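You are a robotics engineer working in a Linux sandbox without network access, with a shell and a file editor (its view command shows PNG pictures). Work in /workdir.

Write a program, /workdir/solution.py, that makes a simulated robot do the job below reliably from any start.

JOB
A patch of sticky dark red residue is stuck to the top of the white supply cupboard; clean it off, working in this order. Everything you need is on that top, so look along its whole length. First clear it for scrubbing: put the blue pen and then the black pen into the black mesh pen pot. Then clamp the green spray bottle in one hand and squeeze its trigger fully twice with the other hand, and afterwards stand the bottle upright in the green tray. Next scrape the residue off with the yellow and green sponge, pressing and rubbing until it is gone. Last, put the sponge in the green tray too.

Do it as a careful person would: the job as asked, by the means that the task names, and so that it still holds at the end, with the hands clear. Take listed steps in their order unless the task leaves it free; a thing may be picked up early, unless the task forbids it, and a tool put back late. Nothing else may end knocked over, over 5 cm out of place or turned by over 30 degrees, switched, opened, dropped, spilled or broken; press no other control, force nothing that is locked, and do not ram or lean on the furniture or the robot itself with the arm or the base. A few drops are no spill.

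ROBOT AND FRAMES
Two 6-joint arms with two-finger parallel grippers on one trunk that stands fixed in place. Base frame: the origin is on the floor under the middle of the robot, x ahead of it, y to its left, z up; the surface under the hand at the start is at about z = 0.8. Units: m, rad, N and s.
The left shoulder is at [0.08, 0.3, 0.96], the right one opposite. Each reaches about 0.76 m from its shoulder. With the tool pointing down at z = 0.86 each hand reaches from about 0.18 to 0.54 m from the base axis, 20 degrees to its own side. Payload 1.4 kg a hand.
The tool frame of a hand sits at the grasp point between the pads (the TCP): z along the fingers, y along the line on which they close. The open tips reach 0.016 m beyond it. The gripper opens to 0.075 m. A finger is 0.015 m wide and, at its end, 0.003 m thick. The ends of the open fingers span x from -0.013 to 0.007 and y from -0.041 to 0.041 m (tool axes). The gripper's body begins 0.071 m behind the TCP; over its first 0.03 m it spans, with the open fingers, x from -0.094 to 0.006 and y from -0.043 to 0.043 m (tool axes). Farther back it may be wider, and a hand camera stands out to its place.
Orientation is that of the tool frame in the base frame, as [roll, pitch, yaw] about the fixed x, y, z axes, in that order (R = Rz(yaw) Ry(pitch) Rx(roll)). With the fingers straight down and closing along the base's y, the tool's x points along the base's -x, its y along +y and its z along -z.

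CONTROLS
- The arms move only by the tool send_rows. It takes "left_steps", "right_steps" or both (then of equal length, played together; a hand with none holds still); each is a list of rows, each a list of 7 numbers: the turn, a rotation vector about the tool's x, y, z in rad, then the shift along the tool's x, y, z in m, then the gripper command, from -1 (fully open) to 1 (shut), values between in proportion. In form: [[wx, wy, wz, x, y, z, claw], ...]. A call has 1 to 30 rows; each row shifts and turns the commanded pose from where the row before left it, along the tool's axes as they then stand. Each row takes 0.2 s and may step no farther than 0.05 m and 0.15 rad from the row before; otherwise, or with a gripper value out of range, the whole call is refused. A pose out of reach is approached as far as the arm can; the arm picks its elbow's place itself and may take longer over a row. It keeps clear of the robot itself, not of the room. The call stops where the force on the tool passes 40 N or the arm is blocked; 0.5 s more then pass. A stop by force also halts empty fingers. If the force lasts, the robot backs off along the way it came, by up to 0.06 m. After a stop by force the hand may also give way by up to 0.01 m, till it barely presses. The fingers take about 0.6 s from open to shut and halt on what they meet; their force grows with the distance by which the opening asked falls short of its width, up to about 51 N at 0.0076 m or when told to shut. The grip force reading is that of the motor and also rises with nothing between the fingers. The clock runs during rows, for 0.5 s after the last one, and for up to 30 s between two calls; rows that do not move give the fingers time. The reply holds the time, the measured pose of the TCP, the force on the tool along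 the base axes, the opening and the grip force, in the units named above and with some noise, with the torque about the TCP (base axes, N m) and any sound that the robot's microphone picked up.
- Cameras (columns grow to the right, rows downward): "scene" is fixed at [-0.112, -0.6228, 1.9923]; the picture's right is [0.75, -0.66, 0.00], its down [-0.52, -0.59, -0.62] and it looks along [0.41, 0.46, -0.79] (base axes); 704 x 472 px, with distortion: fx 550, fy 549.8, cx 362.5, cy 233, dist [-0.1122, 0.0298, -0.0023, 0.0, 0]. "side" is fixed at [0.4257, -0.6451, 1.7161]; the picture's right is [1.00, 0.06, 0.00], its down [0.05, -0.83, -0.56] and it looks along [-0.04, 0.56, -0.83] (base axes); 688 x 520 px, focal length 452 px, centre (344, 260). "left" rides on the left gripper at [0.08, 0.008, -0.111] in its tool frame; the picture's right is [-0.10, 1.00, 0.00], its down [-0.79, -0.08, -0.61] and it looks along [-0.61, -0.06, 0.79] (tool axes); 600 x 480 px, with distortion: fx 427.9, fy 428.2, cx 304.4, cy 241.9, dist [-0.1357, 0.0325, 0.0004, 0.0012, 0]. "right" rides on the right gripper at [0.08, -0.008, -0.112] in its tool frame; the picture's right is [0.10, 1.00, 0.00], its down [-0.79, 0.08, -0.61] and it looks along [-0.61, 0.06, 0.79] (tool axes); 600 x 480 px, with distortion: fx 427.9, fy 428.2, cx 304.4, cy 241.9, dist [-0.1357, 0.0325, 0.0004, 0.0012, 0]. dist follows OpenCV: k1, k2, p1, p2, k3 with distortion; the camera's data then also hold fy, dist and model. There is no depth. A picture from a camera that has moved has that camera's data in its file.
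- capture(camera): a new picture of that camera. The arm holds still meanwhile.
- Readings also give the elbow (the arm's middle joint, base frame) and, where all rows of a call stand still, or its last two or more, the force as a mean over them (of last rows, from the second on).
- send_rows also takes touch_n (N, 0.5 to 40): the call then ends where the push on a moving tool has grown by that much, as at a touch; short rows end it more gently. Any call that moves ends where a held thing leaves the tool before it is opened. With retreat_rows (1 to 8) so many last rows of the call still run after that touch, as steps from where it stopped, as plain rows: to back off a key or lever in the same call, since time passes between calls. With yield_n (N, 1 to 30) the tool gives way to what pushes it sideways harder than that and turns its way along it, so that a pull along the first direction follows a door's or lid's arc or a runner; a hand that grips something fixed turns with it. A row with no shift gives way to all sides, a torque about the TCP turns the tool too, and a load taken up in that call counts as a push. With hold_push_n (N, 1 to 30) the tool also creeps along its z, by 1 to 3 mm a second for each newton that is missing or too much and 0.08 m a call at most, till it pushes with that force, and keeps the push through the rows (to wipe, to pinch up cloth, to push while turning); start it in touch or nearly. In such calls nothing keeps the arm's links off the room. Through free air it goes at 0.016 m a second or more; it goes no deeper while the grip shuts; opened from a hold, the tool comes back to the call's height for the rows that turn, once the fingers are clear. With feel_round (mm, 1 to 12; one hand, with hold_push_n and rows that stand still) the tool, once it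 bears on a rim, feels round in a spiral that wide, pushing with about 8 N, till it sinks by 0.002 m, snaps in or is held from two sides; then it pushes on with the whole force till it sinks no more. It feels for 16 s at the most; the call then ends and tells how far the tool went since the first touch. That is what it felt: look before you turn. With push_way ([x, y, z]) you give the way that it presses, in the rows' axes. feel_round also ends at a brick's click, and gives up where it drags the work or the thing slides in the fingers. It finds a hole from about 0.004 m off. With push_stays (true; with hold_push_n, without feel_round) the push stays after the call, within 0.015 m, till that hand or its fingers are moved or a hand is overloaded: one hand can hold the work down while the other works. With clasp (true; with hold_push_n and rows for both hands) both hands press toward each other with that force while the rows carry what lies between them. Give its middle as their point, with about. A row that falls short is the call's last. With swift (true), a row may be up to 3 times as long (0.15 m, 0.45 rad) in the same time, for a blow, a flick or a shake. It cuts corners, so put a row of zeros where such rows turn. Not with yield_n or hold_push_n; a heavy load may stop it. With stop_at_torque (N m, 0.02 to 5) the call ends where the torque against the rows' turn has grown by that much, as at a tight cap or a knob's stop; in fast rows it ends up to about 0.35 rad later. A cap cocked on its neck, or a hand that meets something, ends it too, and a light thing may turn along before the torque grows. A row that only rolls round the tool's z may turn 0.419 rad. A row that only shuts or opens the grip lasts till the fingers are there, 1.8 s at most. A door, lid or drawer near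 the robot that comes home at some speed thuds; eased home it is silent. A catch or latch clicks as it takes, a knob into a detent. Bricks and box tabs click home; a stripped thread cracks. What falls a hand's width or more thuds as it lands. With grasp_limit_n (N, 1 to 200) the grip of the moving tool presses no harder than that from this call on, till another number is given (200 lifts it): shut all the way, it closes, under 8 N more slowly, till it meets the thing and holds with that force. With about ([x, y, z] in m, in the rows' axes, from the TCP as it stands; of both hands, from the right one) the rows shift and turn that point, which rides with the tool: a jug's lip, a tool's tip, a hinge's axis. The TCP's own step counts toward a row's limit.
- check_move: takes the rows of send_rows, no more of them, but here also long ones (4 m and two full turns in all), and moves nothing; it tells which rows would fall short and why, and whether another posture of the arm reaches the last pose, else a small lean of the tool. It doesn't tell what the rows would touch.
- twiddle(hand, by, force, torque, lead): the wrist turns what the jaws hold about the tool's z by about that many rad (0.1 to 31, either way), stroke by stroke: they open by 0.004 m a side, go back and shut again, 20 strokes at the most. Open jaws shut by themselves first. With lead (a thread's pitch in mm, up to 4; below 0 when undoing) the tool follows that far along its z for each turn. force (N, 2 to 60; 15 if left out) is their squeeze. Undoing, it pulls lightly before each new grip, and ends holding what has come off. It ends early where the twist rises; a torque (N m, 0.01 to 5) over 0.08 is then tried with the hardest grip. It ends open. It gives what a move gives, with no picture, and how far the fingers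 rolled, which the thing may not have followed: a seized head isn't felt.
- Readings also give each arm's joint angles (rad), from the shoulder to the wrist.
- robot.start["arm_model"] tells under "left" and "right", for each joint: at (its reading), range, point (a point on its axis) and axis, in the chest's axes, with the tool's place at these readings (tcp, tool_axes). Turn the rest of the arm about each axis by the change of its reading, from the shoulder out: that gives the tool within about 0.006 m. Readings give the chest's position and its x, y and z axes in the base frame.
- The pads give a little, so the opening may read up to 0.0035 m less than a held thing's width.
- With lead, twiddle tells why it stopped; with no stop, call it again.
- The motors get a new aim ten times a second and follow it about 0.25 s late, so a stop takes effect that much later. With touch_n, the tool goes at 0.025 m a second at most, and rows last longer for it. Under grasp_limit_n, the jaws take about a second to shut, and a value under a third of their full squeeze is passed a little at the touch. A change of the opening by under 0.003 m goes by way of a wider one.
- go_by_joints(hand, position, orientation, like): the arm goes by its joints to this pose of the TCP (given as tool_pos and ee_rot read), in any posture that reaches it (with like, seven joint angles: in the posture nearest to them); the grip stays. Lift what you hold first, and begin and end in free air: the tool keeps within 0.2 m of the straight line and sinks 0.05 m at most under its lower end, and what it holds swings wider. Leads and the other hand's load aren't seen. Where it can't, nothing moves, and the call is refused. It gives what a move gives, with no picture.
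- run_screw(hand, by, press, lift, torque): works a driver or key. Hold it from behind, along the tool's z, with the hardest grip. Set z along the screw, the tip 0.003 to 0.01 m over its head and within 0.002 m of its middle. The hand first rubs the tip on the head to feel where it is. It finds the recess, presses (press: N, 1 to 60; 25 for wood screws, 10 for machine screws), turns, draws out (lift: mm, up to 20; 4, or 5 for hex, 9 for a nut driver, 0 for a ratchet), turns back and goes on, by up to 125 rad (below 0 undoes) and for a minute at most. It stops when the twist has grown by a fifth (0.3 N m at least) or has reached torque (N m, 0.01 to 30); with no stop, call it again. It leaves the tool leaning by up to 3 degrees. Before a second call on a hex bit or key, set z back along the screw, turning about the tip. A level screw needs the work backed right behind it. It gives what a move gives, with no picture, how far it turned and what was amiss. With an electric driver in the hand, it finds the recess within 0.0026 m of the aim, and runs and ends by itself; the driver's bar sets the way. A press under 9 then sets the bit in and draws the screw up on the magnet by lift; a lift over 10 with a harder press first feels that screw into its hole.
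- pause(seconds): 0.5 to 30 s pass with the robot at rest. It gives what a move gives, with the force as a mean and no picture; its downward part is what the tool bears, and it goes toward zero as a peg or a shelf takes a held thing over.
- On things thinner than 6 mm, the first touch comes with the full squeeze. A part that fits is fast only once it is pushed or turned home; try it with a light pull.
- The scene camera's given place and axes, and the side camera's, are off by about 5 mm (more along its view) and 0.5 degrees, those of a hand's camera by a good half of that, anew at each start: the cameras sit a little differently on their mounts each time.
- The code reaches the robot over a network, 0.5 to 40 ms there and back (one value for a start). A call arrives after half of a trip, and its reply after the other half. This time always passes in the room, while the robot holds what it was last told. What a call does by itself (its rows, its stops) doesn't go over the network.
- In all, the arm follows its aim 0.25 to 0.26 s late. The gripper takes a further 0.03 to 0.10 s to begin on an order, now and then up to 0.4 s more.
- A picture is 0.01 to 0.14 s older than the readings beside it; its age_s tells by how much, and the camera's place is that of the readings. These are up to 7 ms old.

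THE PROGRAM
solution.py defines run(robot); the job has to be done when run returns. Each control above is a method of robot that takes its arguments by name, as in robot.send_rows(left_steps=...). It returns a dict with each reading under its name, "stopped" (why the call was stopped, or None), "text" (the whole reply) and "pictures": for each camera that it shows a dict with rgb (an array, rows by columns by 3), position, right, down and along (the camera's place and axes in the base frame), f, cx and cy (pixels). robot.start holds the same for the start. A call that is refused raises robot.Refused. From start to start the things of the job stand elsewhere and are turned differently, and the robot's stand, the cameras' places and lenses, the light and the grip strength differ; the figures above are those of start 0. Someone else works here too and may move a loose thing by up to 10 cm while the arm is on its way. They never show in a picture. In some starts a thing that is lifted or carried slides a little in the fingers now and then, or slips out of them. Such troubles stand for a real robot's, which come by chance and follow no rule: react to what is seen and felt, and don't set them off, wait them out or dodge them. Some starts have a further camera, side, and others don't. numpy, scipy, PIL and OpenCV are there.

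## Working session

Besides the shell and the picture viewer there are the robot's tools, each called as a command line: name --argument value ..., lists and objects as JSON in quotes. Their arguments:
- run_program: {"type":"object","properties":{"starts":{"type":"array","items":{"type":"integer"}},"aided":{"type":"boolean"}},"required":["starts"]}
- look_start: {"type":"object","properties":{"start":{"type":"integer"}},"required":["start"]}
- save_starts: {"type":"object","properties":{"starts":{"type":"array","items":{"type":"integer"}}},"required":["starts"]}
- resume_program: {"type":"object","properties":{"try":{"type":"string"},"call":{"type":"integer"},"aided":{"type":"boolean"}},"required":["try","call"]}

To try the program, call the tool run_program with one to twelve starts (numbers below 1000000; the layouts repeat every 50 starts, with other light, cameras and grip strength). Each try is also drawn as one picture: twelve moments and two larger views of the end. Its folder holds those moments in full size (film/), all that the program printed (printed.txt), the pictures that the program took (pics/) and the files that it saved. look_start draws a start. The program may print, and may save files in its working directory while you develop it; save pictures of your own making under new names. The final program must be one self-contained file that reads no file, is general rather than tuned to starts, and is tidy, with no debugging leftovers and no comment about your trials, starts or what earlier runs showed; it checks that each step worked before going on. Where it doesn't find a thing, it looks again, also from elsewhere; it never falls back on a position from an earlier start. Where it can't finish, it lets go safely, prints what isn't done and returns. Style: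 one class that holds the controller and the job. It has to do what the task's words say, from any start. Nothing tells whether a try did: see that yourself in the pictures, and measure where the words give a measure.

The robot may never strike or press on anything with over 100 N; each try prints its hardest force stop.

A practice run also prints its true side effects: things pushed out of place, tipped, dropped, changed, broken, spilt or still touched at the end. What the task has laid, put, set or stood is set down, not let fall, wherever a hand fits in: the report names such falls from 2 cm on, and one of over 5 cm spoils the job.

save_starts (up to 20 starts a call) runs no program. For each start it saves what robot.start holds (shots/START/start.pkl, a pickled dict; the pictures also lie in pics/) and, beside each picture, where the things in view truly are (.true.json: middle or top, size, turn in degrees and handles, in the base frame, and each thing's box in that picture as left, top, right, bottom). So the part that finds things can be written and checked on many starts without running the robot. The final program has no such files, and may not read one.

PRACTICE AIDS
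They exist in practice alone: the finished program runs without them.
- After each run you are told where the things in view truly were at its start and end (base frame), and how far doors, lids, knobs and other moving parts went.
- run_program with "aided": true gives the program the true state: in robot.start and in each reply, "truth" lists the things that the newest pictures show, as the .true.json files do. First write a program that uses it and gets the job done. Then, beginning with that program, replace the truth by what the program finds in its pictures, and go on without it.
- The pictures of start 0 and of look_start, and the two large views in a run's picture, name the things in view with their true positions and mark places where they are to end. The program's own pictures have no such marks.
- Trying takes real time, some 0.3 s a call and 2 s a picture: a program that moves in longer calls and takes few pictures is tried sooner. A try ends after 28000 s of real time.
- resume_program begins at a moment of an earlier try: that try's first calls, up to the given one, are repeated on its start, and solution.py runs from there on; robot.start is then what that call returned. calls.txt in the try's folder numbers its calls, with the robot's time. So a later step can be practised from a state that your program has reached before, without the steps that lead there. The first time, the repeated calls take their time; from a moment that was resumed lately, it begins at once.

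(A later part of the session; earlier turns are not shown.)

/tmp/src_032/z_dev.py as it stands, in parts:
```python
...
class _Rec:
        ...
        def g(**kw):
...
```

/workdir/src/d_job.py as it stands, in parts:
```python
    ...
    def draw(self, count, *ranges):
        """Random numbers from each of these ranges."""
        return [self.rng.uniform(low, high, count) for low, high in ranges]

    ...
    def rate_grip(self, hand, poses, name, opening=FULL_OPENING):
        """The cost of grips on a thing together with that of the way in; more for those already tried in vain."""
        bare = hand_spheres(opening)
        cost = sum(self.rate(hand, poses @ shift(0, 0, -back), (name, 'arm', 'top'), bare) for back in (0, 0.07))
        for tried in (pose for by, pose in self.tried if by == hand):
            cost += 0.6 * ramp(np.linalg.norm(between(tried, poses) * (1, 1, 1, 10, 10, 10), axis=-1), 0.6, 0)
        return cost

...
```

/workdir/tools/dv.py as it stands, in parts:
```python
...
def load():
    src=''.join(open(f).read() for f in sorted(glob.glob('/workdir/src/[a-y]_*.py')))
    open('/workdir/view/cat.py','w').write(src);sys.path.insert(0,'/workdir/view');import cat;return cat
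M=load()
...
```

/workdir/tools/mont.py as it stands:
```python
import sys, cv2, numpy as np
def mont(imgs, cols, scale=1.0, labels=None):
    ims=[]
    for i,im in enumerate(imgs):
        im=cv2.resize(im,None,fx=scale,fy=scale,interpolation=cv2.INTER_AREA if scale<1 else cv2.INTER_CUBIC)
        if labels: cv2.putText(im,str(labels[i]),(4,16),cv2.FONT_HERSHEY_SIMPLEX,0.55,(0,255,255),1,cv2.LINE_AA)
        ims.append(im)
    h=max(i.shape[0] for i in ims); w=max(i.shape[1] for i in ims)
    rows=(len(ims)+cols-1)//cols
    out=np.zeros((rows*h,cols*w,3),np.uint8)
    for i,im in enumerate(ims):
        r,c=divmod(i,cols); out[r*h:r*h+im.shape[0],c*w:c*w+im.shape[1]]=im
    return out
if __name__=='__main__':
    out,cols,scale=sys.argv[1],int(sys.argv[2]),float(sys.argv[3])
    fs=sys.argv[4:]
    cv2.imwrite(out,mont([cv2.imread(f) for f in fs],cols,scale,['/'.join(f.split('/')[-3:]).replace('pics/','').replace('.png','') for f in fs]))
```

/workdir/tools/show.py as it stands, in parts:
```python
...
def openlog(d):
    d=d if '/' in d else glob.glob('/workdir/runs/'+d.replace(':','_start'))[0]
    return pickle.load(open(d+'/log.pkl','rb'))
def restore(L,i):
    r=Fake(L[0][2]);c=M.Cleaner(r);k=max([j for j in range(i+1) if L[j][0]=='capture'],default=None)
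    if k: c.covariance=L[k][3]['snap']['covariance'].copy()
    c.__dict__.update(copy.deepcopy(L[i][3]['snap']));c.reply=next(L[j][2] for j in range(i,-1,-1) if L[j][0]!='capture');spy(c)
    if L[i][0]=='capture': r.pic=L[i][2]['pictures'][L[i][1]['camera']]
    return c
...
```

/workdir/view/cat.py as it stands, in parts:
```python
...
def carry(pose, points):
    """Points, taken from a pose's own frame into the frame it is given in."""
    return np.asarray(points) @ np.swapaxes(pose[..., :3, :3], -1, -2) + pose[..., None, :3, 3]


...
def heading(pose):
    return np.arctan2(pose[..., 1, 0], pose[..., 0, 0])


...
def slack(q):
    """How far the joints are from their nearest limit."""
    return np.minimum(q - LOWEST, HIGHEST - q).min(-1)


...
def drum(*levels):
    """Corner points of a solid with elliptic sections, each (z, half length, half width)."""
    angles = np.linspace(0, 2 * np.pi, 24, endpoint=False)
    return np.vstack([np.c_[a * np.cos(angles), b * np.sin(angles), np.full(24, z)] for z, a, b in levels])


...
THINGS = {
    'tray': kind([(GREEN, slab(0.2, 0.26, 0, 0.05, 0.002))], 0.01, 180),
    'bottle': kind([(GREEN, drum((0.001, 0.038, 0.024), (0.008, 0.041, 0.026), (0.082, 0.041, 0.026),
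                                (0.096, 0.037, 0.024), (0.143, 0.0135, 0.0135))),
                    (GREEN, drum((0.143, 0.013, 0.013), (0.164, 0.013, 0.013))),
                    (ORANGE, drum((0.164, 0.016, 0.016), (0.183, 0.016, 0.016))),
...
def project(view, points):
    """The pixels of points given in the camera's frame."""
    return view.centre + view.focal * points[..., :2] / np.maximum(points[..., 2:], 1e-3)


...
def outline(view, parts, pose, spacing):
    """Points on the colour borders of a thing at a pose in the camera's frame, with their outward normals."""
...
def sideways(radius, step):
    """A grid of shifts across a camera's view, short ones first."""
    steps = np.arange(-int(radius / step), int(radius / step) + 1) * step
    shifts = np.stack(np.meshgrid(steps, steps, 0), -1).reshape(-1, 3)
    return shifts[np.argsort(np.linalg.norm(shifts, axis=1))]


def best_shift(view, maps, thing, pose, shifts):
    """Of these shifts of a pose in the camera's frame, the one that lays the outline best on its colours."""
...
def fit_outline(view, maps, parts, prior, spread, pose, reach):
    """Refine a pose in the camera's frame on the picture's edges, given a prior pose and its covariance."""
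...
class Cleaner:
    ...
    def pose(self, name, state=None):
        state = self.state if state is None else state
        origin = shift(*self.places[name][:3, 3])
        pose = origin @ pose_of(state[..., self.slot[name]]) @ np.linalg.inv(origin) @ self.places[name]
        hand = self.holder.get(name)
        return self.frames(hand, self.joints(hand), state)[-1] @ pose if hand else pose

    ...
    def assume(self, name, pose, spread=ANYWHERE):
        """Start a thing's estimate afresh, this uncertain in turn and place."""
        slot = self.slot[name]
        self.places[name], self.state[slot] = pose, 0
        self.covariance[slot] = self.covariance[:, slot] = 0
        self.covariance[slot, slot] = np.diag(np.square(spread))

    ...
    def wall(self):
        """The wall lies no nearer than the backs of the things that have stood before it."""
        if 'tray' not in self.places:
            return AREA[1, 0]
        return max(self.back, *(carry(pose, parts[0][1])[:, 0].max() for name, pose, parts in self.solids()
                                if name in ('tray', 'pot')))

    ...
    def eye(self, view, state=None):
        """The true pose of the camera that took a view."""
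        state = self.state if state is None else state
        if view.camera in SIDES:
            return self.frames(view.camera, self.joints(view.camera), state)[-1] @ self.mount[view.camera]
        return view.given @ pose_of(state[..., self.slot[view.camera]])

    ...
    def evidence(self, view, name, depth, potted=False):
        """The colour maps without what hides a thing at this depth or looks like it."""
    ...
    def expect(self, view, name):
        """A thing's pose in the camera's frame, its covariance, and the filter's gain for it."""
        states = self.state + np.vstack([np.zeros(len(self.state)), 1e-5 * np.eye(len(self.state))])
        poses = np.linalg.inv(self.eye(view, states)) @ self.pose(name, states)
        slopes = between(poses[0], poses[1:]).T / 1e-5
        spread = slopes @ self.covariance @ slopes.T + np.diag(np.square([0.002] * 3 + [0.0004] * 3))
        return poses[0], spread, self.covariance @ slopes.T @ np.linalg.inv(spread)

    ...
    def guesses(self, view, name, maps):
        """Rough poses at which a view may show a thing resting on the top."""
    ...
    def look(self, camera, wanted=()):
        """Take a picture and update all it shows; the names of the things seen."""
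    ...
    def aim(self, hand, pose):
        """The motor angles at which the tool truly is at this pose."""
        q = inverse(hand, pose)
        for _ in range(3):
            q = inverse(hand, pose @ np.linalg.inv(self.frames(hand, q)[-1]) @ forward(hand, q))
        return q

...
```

```bash
cd /workdir; for s in 68 69 75 102 74; do echo "== $s"; cat runs/033_start$s/notes.txt | cut -c1-170; done; cat tools/show.py
```

```text
== 68
16: pen grip 1.466
26: blue pen spot 0.9239
31: check pen True [ 0.003  0.021 -0.012  0.004 -0.001 -0.003]
44: pen grip 0.2764
49: SETBACK the black pen has moved
56: pen grip inf
56: SETBACK no grip on the black pen
62: pen grip inf
62: SETBACK no grip on the black pen
68: pen grip inf
68: SETBACK no grip on the black pen
74: pen grip inf
74: SETBACK no grip on the black pen
80: pen grip inf
80: SETBACK no grip on the black pen
86: pen grip inf
86: SETBACK no grip on the black pen
93: pen grip inf
93: SETBACK no grip on the black pen
== 69
28: SETBACK the pot is not to be found
55: pen grip 0.5941
67: blue pen spot 0.4039
72: check pen True [-0.001  0.    -0.005 -0.001 -0.001  0.005]
85: pen grip 0.7467
96: black pen spot 1.26
101: check pen True [ 0.    -0.001 -0.001 -0.     0.    -0.002]
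114: bottle grips [1.126 0.859   inf   inf   inf   inf]
155: squeeze 0.0524 True
157: squeeze 0.0527 True
163: bottle spot [0.665 0.054 0.803] 0.00123
239: marks 161 0.1389 0.003136
270: marks 32 0.115 0.01401
302: marks 9 0.04541 0.01113
335: marks 0 0.01607 0
339: sponge spot right [ 0.654 -0.052  0.815] 0.3071 1.978
== 75
16: pen grip 0.6191
24: SETBACK the fingers missed the blue pen
31: pen grip 1.924
42: blue pen spot 0.899
48: check pen True [ 0.001  0.641 -0.09  -0.01  -0.002 -0.017]
48: SETBACK the blue pen has turned in the fingers
55: blue pen spot 1.366
59: check pen True [ 0.001  0.014 -0.003  0.005  0.     0.001]
72: pen grip inf
72: shift pen left [0.42  0.164] 1.702
92: pen grip 0.2709
104: black pen spot 2.614
111: check pen True [-0.001  0.009 -0.001 -0.    -0.     0.01 ]
126: bottle grips [0.732 0.555 0.443 0.609 0.553 0.548]
159: squeeze 0.0526 True
161: squeeze 0.0526 True
167: bottle spot [0.607 0.048 0.803] 0.01427
243: marks 293 0.2224 0
275: marks 47 0.09645 0
307: marks 0 0.01538 0
311: sponge spot right [ 0.618 -0.074  0.81 ] 0.1699 1.393
== 102
16: pen grip 0.1427
26: blue pen spot 0.583
31: check pen True [ 0.001  0.011 -0.002  0.003 -0.     0.003]
44: pen grip 0.1176
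55: black pen spot 2.171
67: check pen False [ 0. -0. -0.  0. -0. -0.]
67: SETBACK the black pen is not seen in the fingers
75: black pen spot 2.303
86: check pen False [-0.  0.  0. -0.  0.  0.]
86: SETBACK the black pen is not seen in the fingers
93: black pen spot 3.213
104: check pen False [-0.  0.  0. -0.  0.  0.]
106: SETBACK out of the left arm's reach
118: pen grip 0.125
129: black pen spot 3.804
134: check pen True [ 0.003 -0.021  0.002  0.001  0.     0.004]
146: bottle grips [0.65  0.486 0.412 2.488 7.34    inf]
183: squeeze 0.0523 True
185: squeeze 0.0522 True
192: bottle spot [0.652 0.141 0.803] 0.1985
270: marks 120 0.1591 0
301: marks 0 0.0189 0.0007587
305: sponge spot right [0.675 0.026 0.821] 0.4668 4.982
== 74
16: pen grip 0.1427
26: SETBACK the blue pen slipped out of the fingers
32: pen grip 0.08736
42: blue pen spot 0.5042
47: check pen True [-0.001  0.022 -0.008 -0.003  0.     0.001]
63: pen grip 2.478
68: SETBACK the black pen has moved
77: pen grip 4.771
77: shift pen left [0.436 0.151] 0.6702
98: pen grip 0.2298
108: black pen spot 2.074
113: check pen True [-0.003 -0.015 -0.005 -0.002  0.001  0.004]
125: bottle grips [inf inf inf inf inf inf]
125: turn bottle right 3.044 -1.294 1.944
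184: bottle grips [0.661 0.524 0.463   inf   inf   inf]
213: squeeze 0.0522 True
215: squeeze 0.0521 True
222: bottle spot [0.615 0.024 0.803] 0.2724
300: marks 378 0.176 0.02458
331: marks 146 0.2167 0.07961
333: marks 160 0.196 0
364: marks 86 0.1722 0
394: marks 9 0.04257 0
425: marks 0 0.01519 0.00961
429: sponge spot right [ 0.633 -0.085  0.81 ] 0.1851 1.55
"""show.py run [first last] : list the calls;  show.py run pics i j k.. [-r raw] [-sN scale] : redo these looks with the current code"""
import sys;sys.path.insert(0,'/workdir/tools')
from dv import *
import copy
def openlog(d):
    d=d if '/' in d else glob.glob('/workdir/runs/'+d.replace(':','_start'))[0]
    return pickle.load(open(d+'/log.pkl','rb'))
def restore(L,i):
    r=Fake(L[0][2]);c=M.Cleaner(r);k=max([j for j in range(i+1) if L[j][0]=='capture'],default=None)
    if k: c.covariance=L[k][3]['snap']['covariance'].copy()
    c.__dict__.update(copy.deepcopy(L[i][3]['snap']));c.reply=next(L[j][2] for j in range(i,-1,-1) if L[j][0]!='capture');spy(c)
    if L[i][0]=='capture': r.pic=L[i][2]['pictures'][L[i][1]['camera']]
    return c
def listing(L,a=1,b=None):
    for i,(n,kw,rep,note) in list(enumerate(L))[a:b]:
        fn='<'.join(f for f in note['fn'] if f not in('hop','send','follow','capture','look','run','g'))[:44]
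        if n=='capture':
            c=restore(L,i);seen=c.look(kw['camera'],note['wanted'] or ());print(i,'PIC',kw['camera'],fn,'::',versus(c,rep.get('truth',[]),seen),'UNSEEN' if set(c.holder)-seen else '');continue
        c=restore(L,i);h=next((k[:-6] for k in kw if k.endswith('_steps')),kw.get('hand','left'))
        print(i,h[0],len(kw.get(h+'_steps',[])),fn,'t%.0f'%rep['time'],np.round(c.tool(h)[:3,3],3),'miss',np.round(1e3*(M.forward(h,c.joints(h))-M.forward(h,c.target[h]))[:3,3]).astype(int),'op %.4f gf %.0f'%(rep[h+'_opening'],rep[h+'_grasp_force']),'F',np.round(rep[h+'_ft_force']).astype(int),(rep['stopped'] or '')[:70],*[l[:60] for l in rep['text'].split('\n') if 'heard' in l or 'out of reach' in l])
def pics(L,idx,raw=False):
    ims=[]
    for i in idx:
        c=restore(L,i);cam=L[i][1]['camera']
        if raw: im=np.ascontiguousarray(np.array(c.robot.pic['rgb'])[...,::-1]);seen=[]
        else: seen=c.look(cam,L[i][3]['wanted'] or ());im=picture(c,c.view)
        cv2.putText(im,'%d %s'%(i,' '.join(sorted(k[:3] for k in seen))),(4,im.shape[0]-8),0,.8,(0,255,255),2);ims.append(im)
    return ims
if __name__=='__main__':
    a=[x for x in sys.argv[1:] if x[0]!='-'];o=[x for x in sys.argv[1:] if x[0]=='-'];L=openlog(a[0])
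    if a[1:2]==['pics']:
        idx=[j for x in a[2:] for j in (range(int(x.split(':')[0]),min(len(L),int(x.split(':')[1])+1)) if ':' in x else [int(x)]) if L[j][0]=='capture']
        if '-h' in o: idx=[j for j in idx if L[j][1]['camera'] in M.SIDES]
        sc=next((float(x[2:]) for x in o if x[1]=='s'),.6);cv2.imwrite('/workdir/view/a.png',mont(pics(L,idx,'-r' in o),min(len(idx),int(2.5/sc)),sc))
    else: listing(L,*map(int,a[1:]))
def rectified(L,i,centre,half=.1,res=.0005):
    c=restore(L,i);v=c.capture(L[i][1]['camera']);g=np.mgrid[half:-half:-res,half:-half:-res].transpose(1,2,0)+centre
    im=M.sample(v.rgb,c.top_pixels(v,g));im=np.clip(np.nan_to_num(im[...,::-1])**.8*210,0,255).astype('uint8');cv2.putText(im,str(i),(4,20),0,.7,(0,255,255),2);return im
```

View /workdir/runs/033_start68/film.png

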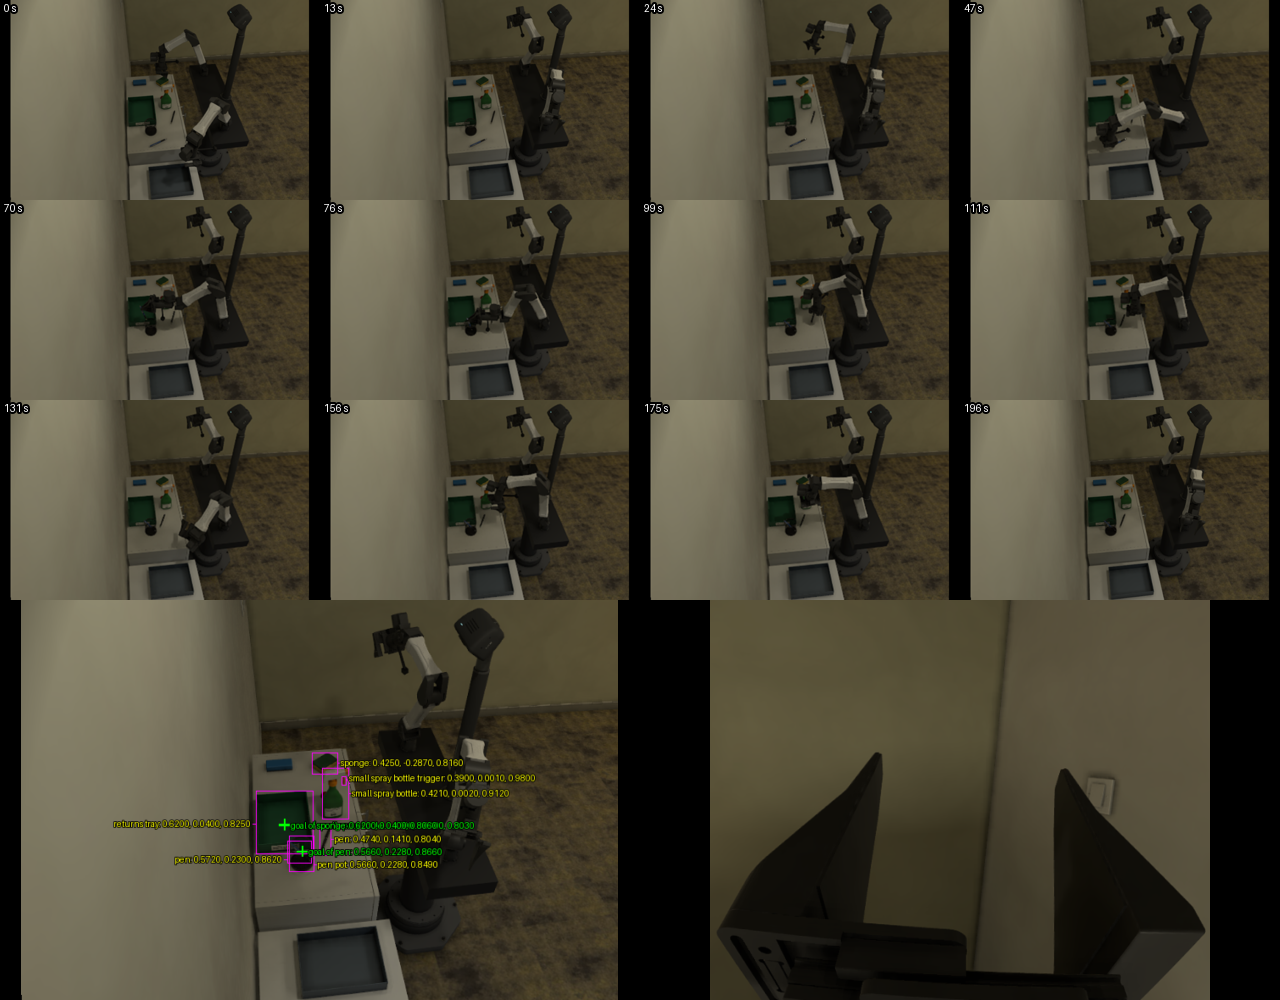

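```bash
cd /workdir; cat > /tmp/t50.py <<'E'
import sys;sys.path.insert(0,'/workdir/tools')
from show import *
from dv import M
L=openlog('033:68');c=restore(L,56)
np.set_printoptions(precision=3,suppress=True,linewidth=200)
for n in c.places: print(n,c.pose(n)[:3,3],np.degrees(M.heading(c.pose(n))))
print('wall',c.wall(),'tips',c.fingertips)
name='black pen'
shift,turn=M.shift,M.turn
for hand in M.SIDES:
  for opening in (0.03,0.022):
    N=20000
    end,tilt,roll,along,skew=c.draw(N,(-1,1),(-1.1,0.9),(-0.45,0.45),(-0.055,0.055),(-0.35,0.35))
    held=shift(-along,0,-0.005)@turn(2,skew)@turn(0,np.pi+roll)@turn(1,tilt)@shift(0,0,-0.016)
    grips=turn(2,np.pi*(end<0))@held
    P=c.pose(name)@grips
    cost=c.rate_grip(hand,P,name,opening)
    sl=M.slack(c.aim(hand,P))
    print(hand,opening,'reach',(sl>.05).mean(),'finite',np.isfinite(cost).mean())
    for k in np.argsort(cost)[:8]:
        if np.isfinite(cost[k]): print('   ',np.array([cost[k],end[k]<0,tilt[k],roll[k],along[k],skew[k]]))
    m=np.isfinite(cost)
    if m.any(): print('  min|roll|',np.abs(roll[m]).min(), 'min|roll|+|skew|',(np.abs(roll)+np.abs(skew))[m].min())
E
OMP_NUM_THREADS=1 python3 /tmp/t50.py; OMP_NUM_THREADS=1 python3 tools/show.py 033:68 pics 44:56 -h -s.6
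```

```text
tray [0.624 0.035 0.801] 0.07255587741121367
bottle [ 0.432 -0.003  0.8  ] -174.0520427765777
sponge [ 0.431 -0.297  0.8  ] 35.22455020559505
wiper [ 0.625 -0.306  0.8  ] 0.38451147858042256
blue pen [0.576 0.221 0.859] 171.2984101200888
black pen [0.476 0.132 0.805] 67.42735971543514
pot [0.569 0.224 0.8  ] -3.6156526229025783
wall 0.726607443482951 tips 0.0
left 0.03 reach 0.6612 finite 0.0572
    [ 0.     0.    -0.642 -0.437  0.     0.306]
    [ 0.     0.    -0.421 -0.322  0.006  0.338]
    [ 0.     0.    -0.6   -0.375  0.013  0.238]
    [ 0.     0.    -0.649 -0.344  0.034  0.274]
    [ 0.     0.    -0.51  -0.201  0.015  0.302]
    [ 0.     0.    -0.316 -0.32   0.006  0.263]
    [ 0.     0.    -0.668 -0.339  0.044  0.329]
    [ 0.     0.    -0.64  -0.405  0.017  0.313]
  min|roll| 0.0007102157249117003 min|roll|+|skew| 0.16206378117467146
left 0.022 reach 0.6612 finite 0.05875
    [ 0.     0.    -0.463 -0.358  0.009  0.27 ]
    [ 0.     0.    -0.172 -0.441 -0.011  0.286]
    [ 0.     0.    -0.437 -0.402 -0.011  0.196]
    [ 0.     0.    -0.169 -0.215  0.002  0.329]
    [ 0.     0.    -0.551 -0.411 -0.006  0.218]
    [ 0.     0.    -0.539 -0.442  0.     0.341]
    [ 0.     0.    -0.135 -0.324 -0.014  0.348]
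    [ 0.     0.    -0.457 -0.444 -0.006  0.1  ]
  min|roll| 0.002187864927824079 min|roll|+|skew| 0.209158945623922
right 0.03 reach 0.12935 finite 0.00465
    [ 0.     1.    -0.439  0.425 -0.049 -0.294]
    [ 0.233  1.    -0.672  0.396  0.025 -0.328]
    [ 0.387  1.    -0.664  0.442  0.025 -0.273]
    [ 0.408  1.    -0.502  0.395 -0.03  -0.3  ]
    [ 0.462  1.    -0.669  0.409  0.012 -0.312]
    [ 0.607  1.    -0.587  0.445 -0.05  -0.35 ]
    [ 0.653  1.    -0.467  0.431 -0.044 -0.214]
    [ 0.704  1.    -0.666  0.354  0.012 -0.309]
  min|roll| 0.0031717595246157915 min|roll|+|skew| 0.3205576119723888
right 0.022 reach 0.1326 finite 0.006
    [ 0.     1.    -0.381  0.41  -0.055 -0.332]
    [ 0.111  1.    -0.428  0.444 -0.055 -0.257]
    [ 0.224  1.    -0.38   0.411 -0.05  -0.331]
    [ 0.227  1.    -0.442  0.375 -0.047 -0.296]
    [ 0.337  1.    -0.54   0.447 -0.005 -0.3  ]
    [ 0.337  1.    -0.694  0.418  0.007 -0.337]
    [ 0.343  1.    -0.608  0.418 -0.001 -0.317]
    [ 0.397  1.    -0.48   0.366 -0.026 -0.32 ]
  min|roll| 0.05575894013611654 min|roll|+|skew| 0.3544664018997728
```

View /workdir/view/a.png

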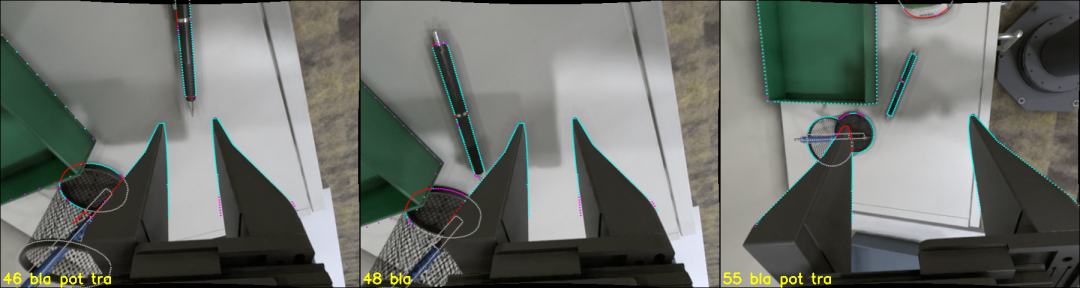

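```bash
cd /workdir; OMP_NUM_THREADS=1 python3 tools/show.py 033:69 1 56 | grep PIC | cut -c1-220; OMP_NUM_THREADS=1 python3 tools/show.py 033:69 pics 1:56 -s.5
```

```text
7 PIC scene glance<get_ready<attempt<work :: tra 1 1 -0 | bot 0 -2 1 | spo -1 -2 0 | bla -5 1 -0 
8 PIC side glance<get_ready<attempt<work :: tra -0 -1 0 | bot -1 -1 0 | spo -2 -3 0 | blu 0 -1 -0 | bla -6 -0 -0 
10 PIC left inspect<survey<tour<find<get_ready<attempt :: tra 1 -3 0 | bot -1 -3 0 | spo -1 -4 0 | blu 1 -2 -0 | bla -5 -1 -0 
12 PIC left inspect<survey<tour<find<get_ready<attempt :: tra 1 -3 0 | bot -1 -3 0 | spo -1 -3 0 | blu 1 -2 -0 | bla -5 -1 -0 
15 PIC right inspect<survey<tour<find<get_ready<attempt :: tra 1 -2 1 | bot -1 -2 0 | spo -1 -3 0 | blu 1 -2 -0 | bla -5 -0 -0 
18 PIC left inspect<survey<tour<find<get_ready<attempt :: tra 0 -2 1 | bot -1 -3 0 | spo -1 -2 1 | bla -5 -0 -0 
20 PIC left inspect<survey<tour<find<get_ready<attempt :: tra -0 -1 1 | blu 1 -1 -0 | bla -6 0 -0 
22 PIC left inspect<survey<tour<find<get_ready<attempt :: tra 0 -1 1 | bot -1 -2 0 | spo -1 -2 1 | blu 1 -1 -0 | bla -5 0 -0 
25 PIC right inspect<survey<tour<find<get_ready<attempt :: tra 1 -1 1 | bot 4 8 0 | spo -1 -2 0 
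27 PIC right inspect<survey<tour<find<get_ready<attempt :: tra 0 -1 0 | bot -1 -4 0 | spo -2 -2 0 | wip -6 -6 -0 | bla -6 1 -0 
33 PIC scene glance<get_ready<attempt<work :: tra 0 1 0 | bot -1 -2 0 | spo -1 -1 1 | bla -6 2 -0 
34 PIC side glance<get_ready<attempt<work :: tra -0 1 1 | bot -1 -1 -0 | spo -1 -1 1 | blu 0 0 -0 | bla -6 2 0 
36 PIC left inspect<survey<tour<find<get_ready<attempt :: tra 0 1 1 | bot -1 -1 0 | spo -1 -1 1 | blu -0 0 -0 | bla -6 2 0 
38 PIC left inspect<survey<tour<find<get_ready<attempt :: tra -0 1 1 | bot -1 -1 0 | blu -0 0 -0 | bla -6 2 0 
41 PIC right inspect<survey<tour<find<get_ready<attempt :: tra -0 1 1 | spo -2 -1 1 | wip -0 0 -1 | blu -0 1 -0 | bla -6 2 0 
44 PIC left inspect<survey<tour<find<get_ready<attempt :: tra -0 1 1 | bot -1 -1 0 | spo -2 -1 1 | blu -0 1 -0 | bla -6 2 -0 
46 PIC left inspect<survey<tour<find<get_ready<attempt :: tra -1 1 1 | pot -1 5 0 | blu -1 1 -0 | bla -7 2 0 
49 PIC right inspect<survey<get_ready<attempt<work :: tra -1 2 1 | spo -2 -1 1 | wip -1 2 -1 | blu -1 1 -0 | bla -7 2 -0 
52 PIC left inspect<survey<get_ready<attempt<work :: tra -1 1 1 | pot -1 4 0 | blu -1 1 -0 | bla -7 2 -0 
54 PIC left inspect<survey<tour<find<take_pen<pot_pen :: pot -5 4 1 | blu -1 1 -0 | bla -7 2 -0 
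```

View /workdir/view/a.png

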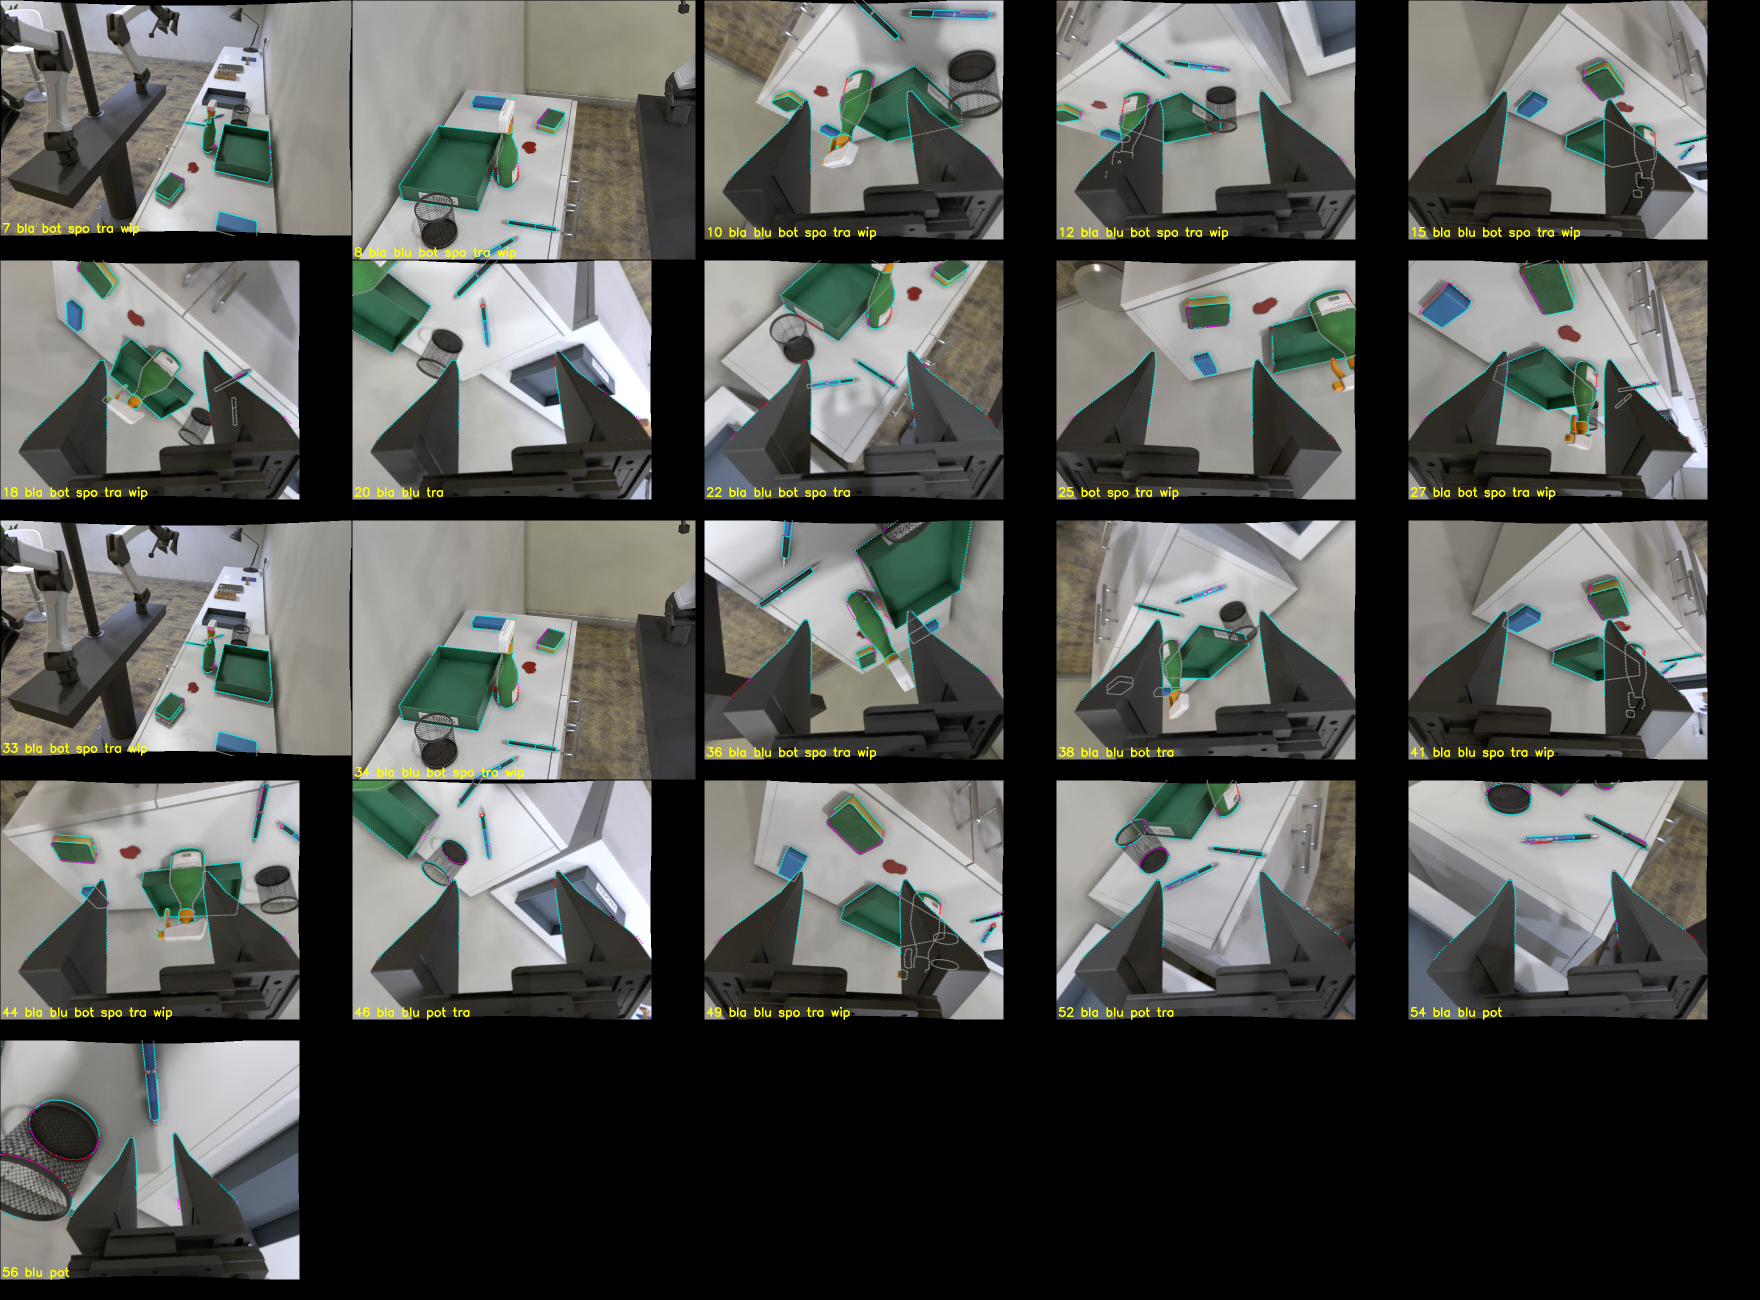

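```bash
cd /workdir; cat > /tmp/t51.py <<'E'
import sys;sys.path.insert(0,'/workdir/tools')
from show import *
from dv import M
np.set_printoptions(precision=3,suppress=True,linewidth=200)
L=openlog('033:69')
ims=[]
for i in (8,10,12,20,22,38,44,46):
    c=restore(L,i);cam=L[i][1]['camera'];c.look(cam);v=c.view
    c.places.pop('pot',None)
    maps=c.evidence(v,'pot',9);G=c.guesses(v,'pot',maps);eye=c.eye(v)
    true=np.linalg.inv(eye)@M.shift(.637,.205,.8)
    b=M.best_shift(v,maps,M.THINGS['pot'],true,M.sideways(.01,.002))
    print(i,'guesses',[(round(g.score,2),(eye@g.pose)[:2,3]) for g in G],'true score',round(b.score,2),'grain',b.grain)
    c.assume('pot',eye@b.pose);prior,cov,_=c.expect(v,'pot')
    f=M.fit_outline(v,maps,M.THINGS['pot'].parts,prior,cov,prior,3*b.grain)
    print('    ',f and dict(sup=round(f.support,2),rough=round(f.rough,2),seen=round(f.seen,2),surp=round(f.surprise,1)), (eye@f.pose)[:3,3])
    px=M.project(v,M.carry(true,[(0,0,.05)]))[0].astype(int);r=int(.085*v.focal/true[2,3])
    im=np.clip(np.nan_to_num(v.rgb[...,::-1])*200,0,255).astype('uint8');d=np.repeat(np.clip(np.nan_to_num(maps[M.DARK],nan=.0)*190,0,255).astype('uint8')[...,None],3,2)
    rim=M.outline(v,M.THINGS['pot'].parts,f.pose,3)
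    for a in (im,d):
        a=cv2.copyMakeBorder(a,200,200,200,200,0);a=cv2.resize(a[200+px[1]-r:200+px[1]+r,200+px[0]-r:200+px[0]+r],(400,400),interpolation=cv2.INTER_NEAREST)
        for p in rim.pixels: cv2.circle(a,tuple(((p-px+r+.5)*200/r).astype(int)),1,(0,0,255),-1)
        ims.append(a)
cv2.imwrite('/workdir/view/a.png',mont(ims,4,1))
E
OMP_NUM_THREADS=1 python3 /tmp/t51.py
```

```text
8 guesses [(np.float32(0.36), array([0.636, 0.199])), (np.float32(0.74), array([0.636, 0.202]))] true score 0.7 grain 2.607639693403998
     {'sup': np.float64(0.66), 'rough': np.float64(0.87), 'seen': np.float64(1.0), 'surp': np.float64(0.3)} [0.635 0.205 0.803]
10 guesses [(np.float32(0.52), array([0.636, 0.199])), (np.float32(0.65), array([0.636, 0.202]))] true score 0.69 grain 3.0585941062111597
     {'sup': np.float64(0.62), 'rough': np.float64(0.82), 'seen': np.float64(0.95), 'surp': np.float64(0.1)} [0.634 0.203 0.803]
12 guesses [(np.float32(0.67), array([0.639, 0.199])), (np.float32(0.76), array([0.639, 0.202]))] true score 0.76 grain 2.2115483151237587
     {'sup': np.float64(0.62), 'rough': np.float64(0.89), 'seen': np.float64(1.0), 'surp': np.float64(0.2)} [0.635 0.203 0.802]
20 guesses [(np.float32(0.56), array([0.639, 0.199])), (np.float32(0.65), array([0.639, 0.202]))] true score 0.64 grain 2.283282634189025
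     {'sup': np.float64(0.65), 'rough': np.float64(0.84), 'seen': np.float64(0.84), 'surp': np.float64(0.3)} [0.639 0.201 0.8  ]
22 guesses [(np.float32(0.36), array([0.639, 0.199])), (np.float32(0.52), array([0.639, 0.202]))] true score 0.56 grain 2.2365668294883694
     {'sup': np.float64(0.6), 'rough': np.float64(0.89), 'seen': np.float64(0.93), 'surp': np.float64(0.6)} [0.636 0.204 0.802]
38 guesses [(np.float32(0.73), array([0.636, 0.205]))] true score 0.7 grain 1.9831487066657585
     {'sup': np.float64(0.65), 'rough': np.float64(0.88), 'seen': np.float64(1.0), 'surp': np.float64(0.2)} [0.635 0.206 0.8  ]
44 guesses [(np.float32(0.37), array([0.639, 0.199])), (np.float32(0.73), array([0.636, 0.205]))] true score 0.72 grain 2.2238822939790905
     {'sup': np.float64(0.63), 'rough': np.float64(0.93), 'seen': np.float64(0.94), 'surp': np.float64(0.5)} [0.635 0.204 0.801]
46 guesses [(np.float32(0.71), array([0.636, 0.208]))] true score 0.72 grain 2.1503168279289917
     {'sup': np.float64(0.71), 'rough': np.float64(0.93), 'seen': np.float64(0.93), 'surp': np.float64(0.3)} [0.635 0.208 0.801]
```

View /workdir/view/a.png

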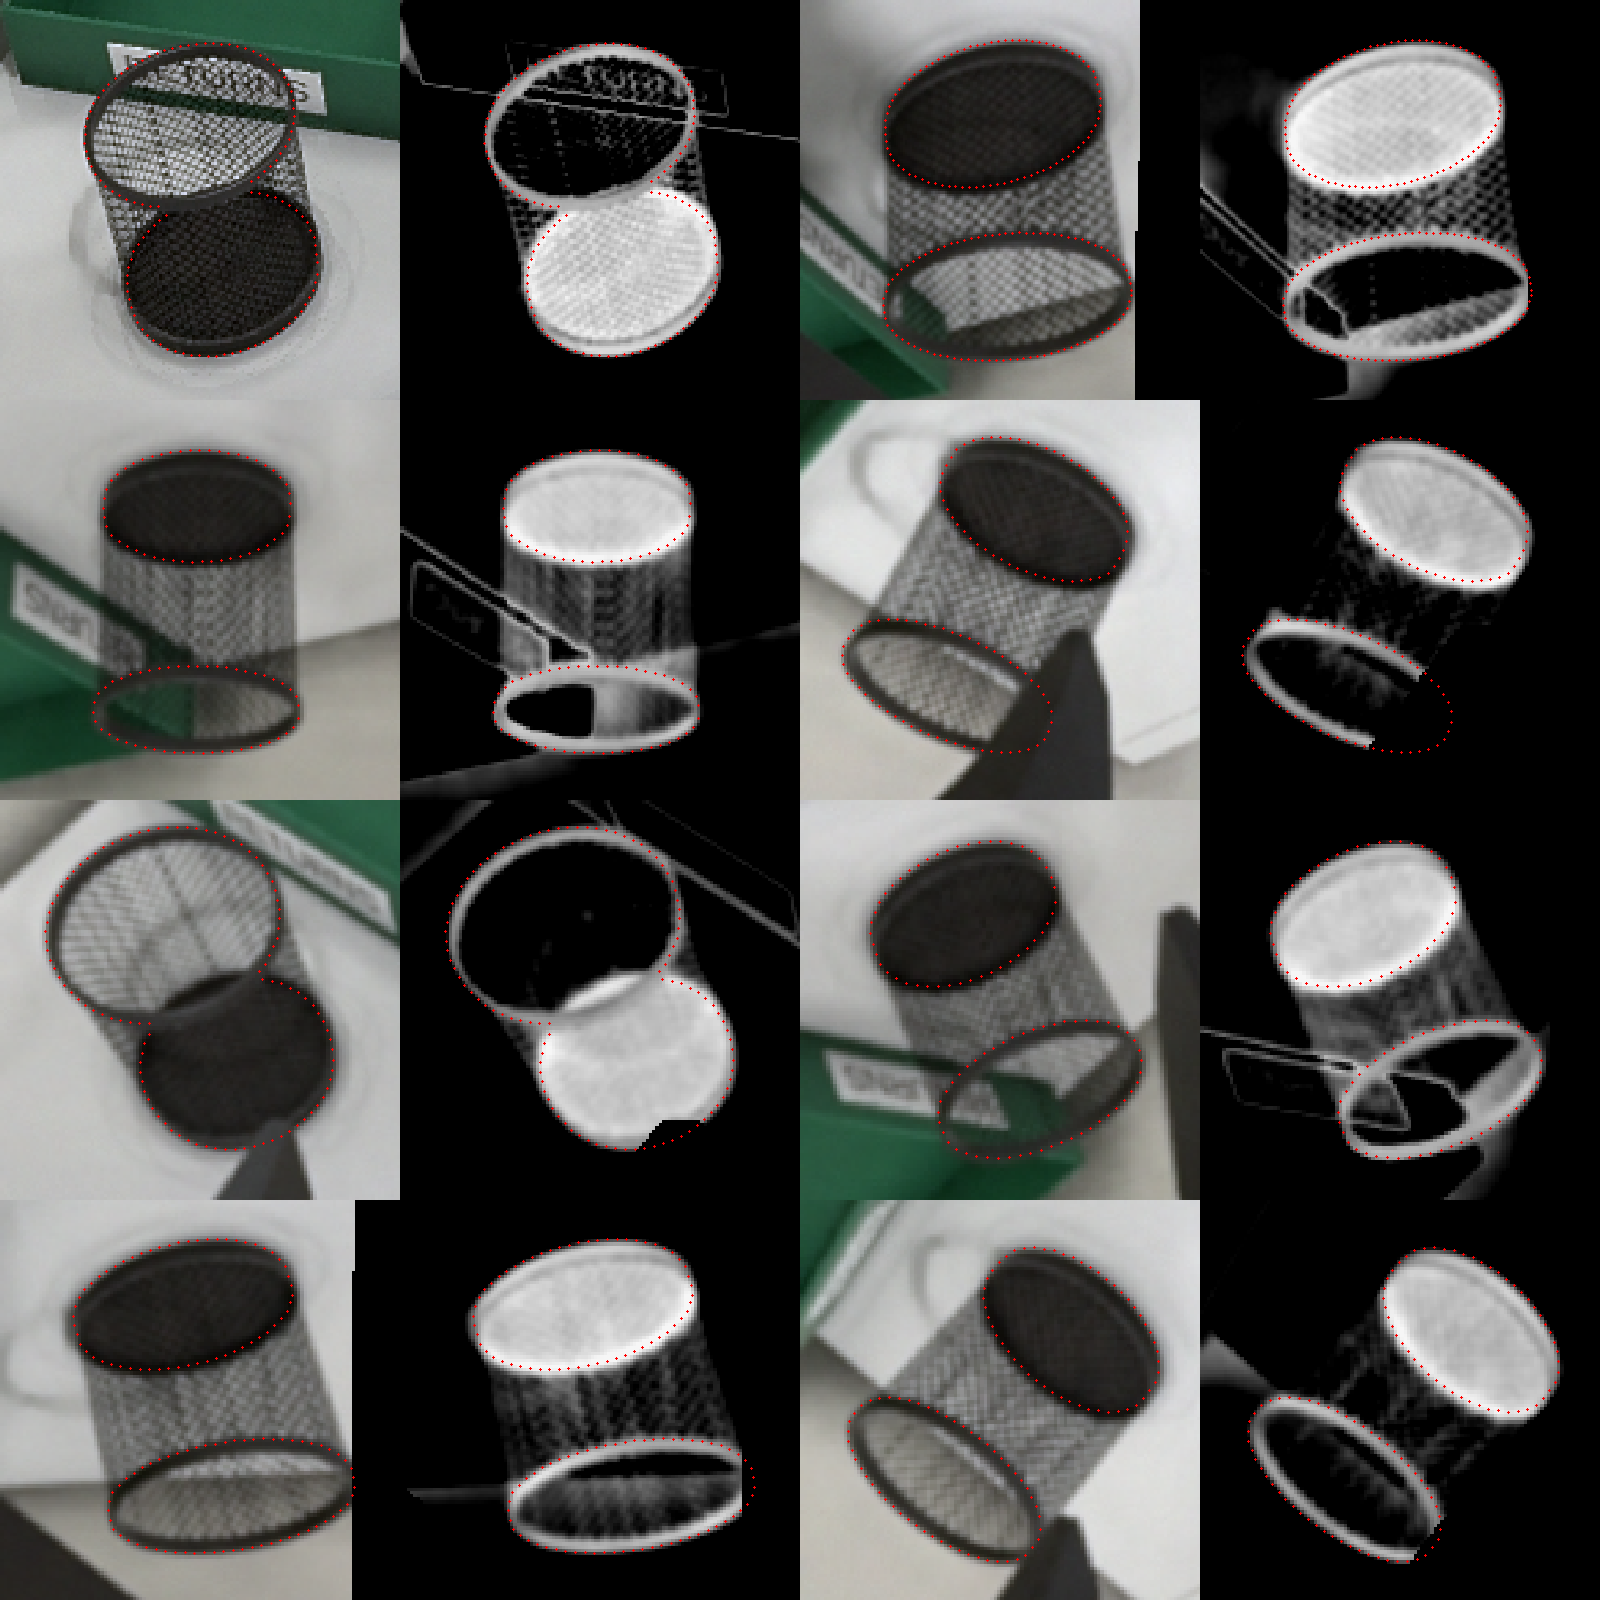

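```bash
cd /workdir; ls runs | tr '\n' ' '; ls runs/*/log.pkl | wc -l; df -h . | tail -1; cat > /tmp/t52.py <<'E'
import sys;sys.path.insert(0,'/workdir/tools')
from show import *
from dv import M
import os
np.set_printoptions(precision=4,suppress=True,linewidth=200)
out=[]
for d in sorted(glob.glob('/workdir/runs/03[03]_*')):
    if not os.path.exists(d+'/log.pkl'): continue
    L=openlog(d);n=0
    t=[t for e in L for t in e[2].get('truth',[]) if 'pot' in t.get('name','')][:1]
    print(d[-12:],t and t[0].get('size'),flush=True)
    for i,e in enumerate(L[:60]):
        if e[0]!='capture' or e[1]['camera'] not in M.SIDES or 'pot' not in e[3]['snap']['places'] or e[3]['snap']['potted'] or e[3]['snap']['holder']: continue
        c=restore(L,i);seen=c.look(e[1]['camera']);v=c.view
        if 'pot' not in seen: continue
        maps=c.evidence(v,'pot',9);P=np.linalg.inv(c.eye(v))@c.pose('pot')
        c.assume('pot',c.pose('pot'));prior,cov,_=c.expect(v,'pot')
        f=M.fit_outline(v,maps,M.THINGS['pot'].parts,prior,cov,prior,5)
        if f and f.seen>.8:
            v.maps=None;out.append((d[-12:],i,v.rgb.astype(np.float16),v.focal,v.centre,maps[M.DARK].astype(np.float16),prior,cov,f.support));n+=1
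        if n>=3: break
pickle.dump(out,open('/tmp/pots.pkl','wb'));print(len(out),np.percentile([o[-1] for o in out],[0,10,50,90]))
E
OMP_NUM_THREADS=1 python3 /tmp/t52.py
```

```text
003_start0 004_start0 005_start0 005_start3 005_start9 006_start0 007_start0 008_start0 009_start0 010_start0 011_start0 012_start1 012_start2 013_start1 014_start2 015_start2 016_start0 017_start0 017_start1 018_start2 018_start3 018_start4 018_start5 018_start6 018_start7 018_start8 018_start9 019_start10 019_start11 019_start12 019_start13 019_start14 019_start15 019_start16 019_start17 019_start4 019_start5 019_start6 019_start9 020_start17 021_start18 021_start19 021_start20 021_start21 021_start22 021_start23 021_start24 021_start25 021_start26 021_start27 021_start28 021_start29 022_start21 023_start21 024_start1 025_start21 026_start21 027_start13 027_start21 028_start21 029_start18 029_start21 029_start27 029_start50 029_start51 029_start52 029_start53 029_start57 029_start58 029_start63 029_start67 029_start71 030_start54 030_start55 030_start56 030_start57 030_start59 030_start60 030_start61 030_start62 030_start64 030_start65 030_start66 030_start77 031_start57 032_start52 033_start102 033_start127 033_start68 033_start69 033_start70 033_start72 033_start73 033_start74 033_start75 033_start76 033_start78 033_start79 95
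/dev/vda        252G  9.2G   72G  12% /
/030_start54 [0.08, 0.08, 0.098]
/030_start55 [0.08, 0.08, 0.098]
/030_start56 [0.08, 0.08, 0.098]
/030_start57 [0.08, 0.08, 0.098]
/030_start59 [0.08, 0.08, 0.098]
/030_start60 [0.08, 0.08, 0.098]
/030_start61 [0.08, 0.08, 0.098]
/030_start62 [0.08, 0.08, 0.098]
/030_start64 [0.08, 0.08, 0.098]
/030_start65 [0.08, 0.08, 0.098]
/030_start66 [0.08, 0.08, 0.098]
/030_start77 [0.08, 0.08, 0.098]
033_start102 [0.08, 0.08, 0.098]
033_start127 [0.08, 0.08, 0.098]
/033_start68 [0.08, 0.08, 0.098]
/033_start69 [0.08, 0.08, 0.098]
/033_start70 [0.08, 0.08, 0.098]
/033_start72 [0.08, 0.08, 0.098]
/033_start73 [0.08, 0.08, 0.098]
/033_start74 [0.08, 0.08, 0.098]
/033_start75 [0.08, 0.08, 0.098]
/033_start76 [0.08, 0.08, 0.098]
/033_start78 [0.08, 0.08, 0.098]
/033_start79 [0.08, 0.08, 0.098]
21 [0.521  0.5839 0.6238 0.719 ]
```

```bash
cd /workdir; sed -i "s#03\[03\]_\*#0[23][039]_*#; s/L\[:60\]/L[:130]/; s/ or e\[3\]\['snap'\]\['potted'\] or e\[3\]\['snap'\]\['holder'\]/ or e[3]['snap']['potted']/; s/f.seen>.8/f.seen>.7/; s/^    print(d.*//" /tmp/t52.py; OMP_NUM_THREADS=1 python3 /tmp/t52.py; cat > /tmp/t53.py <<'E'
import sys;sys.path.insert(0,'/workdir/tools')
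from dv import *
from types import SimpleNamespace as NS
np.set_printoptions(precision=4,suppress=True,linewidth=200)
D=pickle.load(open('/tmp/pots.pkl','rb'))
V=[]
for d,i,rgb,f,cen,dark,prior,cov,s in D:
    maps=np.broadcast_to(dark.astype(np.float32),(5,)+dark.shape)
    V.append((NS(rgb=rgb.astype(np.float32),focal=f,centre=cen),maps,prior,cov))
def parts(p):
    r0,h0,r1,za,zb=p
    return [(M.DARK,M.drum((0,r0,r0),(h0,r0,r0))),(M.DARK,M.drum((za,r1,r1),(zb,r1,r1)))]
def sc(p):
    return np.array([(lambda f:f.support if f else 0)(M.fit_outline(v,m,parts(p),pr,cov,pr,5)) for v,m,pr,cov in V])
p=np.array([.039,.008,.04,.093,.098]);best=sc(p).mean();print(best)
for step in (.001,.001,.0005):
    for k in range(5):
        for s in (-1,1):
            while True:
                q=p.copy();q[k]+=s*step*(2 if k in(1,3) else 1);x=sc(q).mean()
                if x>best+.001: p,best=q,x;print(p,round(best,3),flush=True)
                else: break
print(np.percentile(sc(p),[0,10,50,90]))
E
OMP_NUM_THREADS=1 timeout 500 python3 /tmp/t53.py
```

```text
55 [0.521  0.5571 0.6308 0.7487]
0.6410125614079747
[0.04  0.008 0.04  0.093 0.098] 0.698
[0.041 0.008 0.04  0.093 0.098] 0.763
[0.041 0.01  0.04  0.093 0.098] 0.797
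[0.041 0.01  0.041 0.093 0.098] 0.884
[0.041 0.01  0.041 0.091 0.098] 0.913
[0.041  0.01   0.0405 0.091  0.098 ] 0.915
[0.7474 0.8484 0.9259 0.9736]
```

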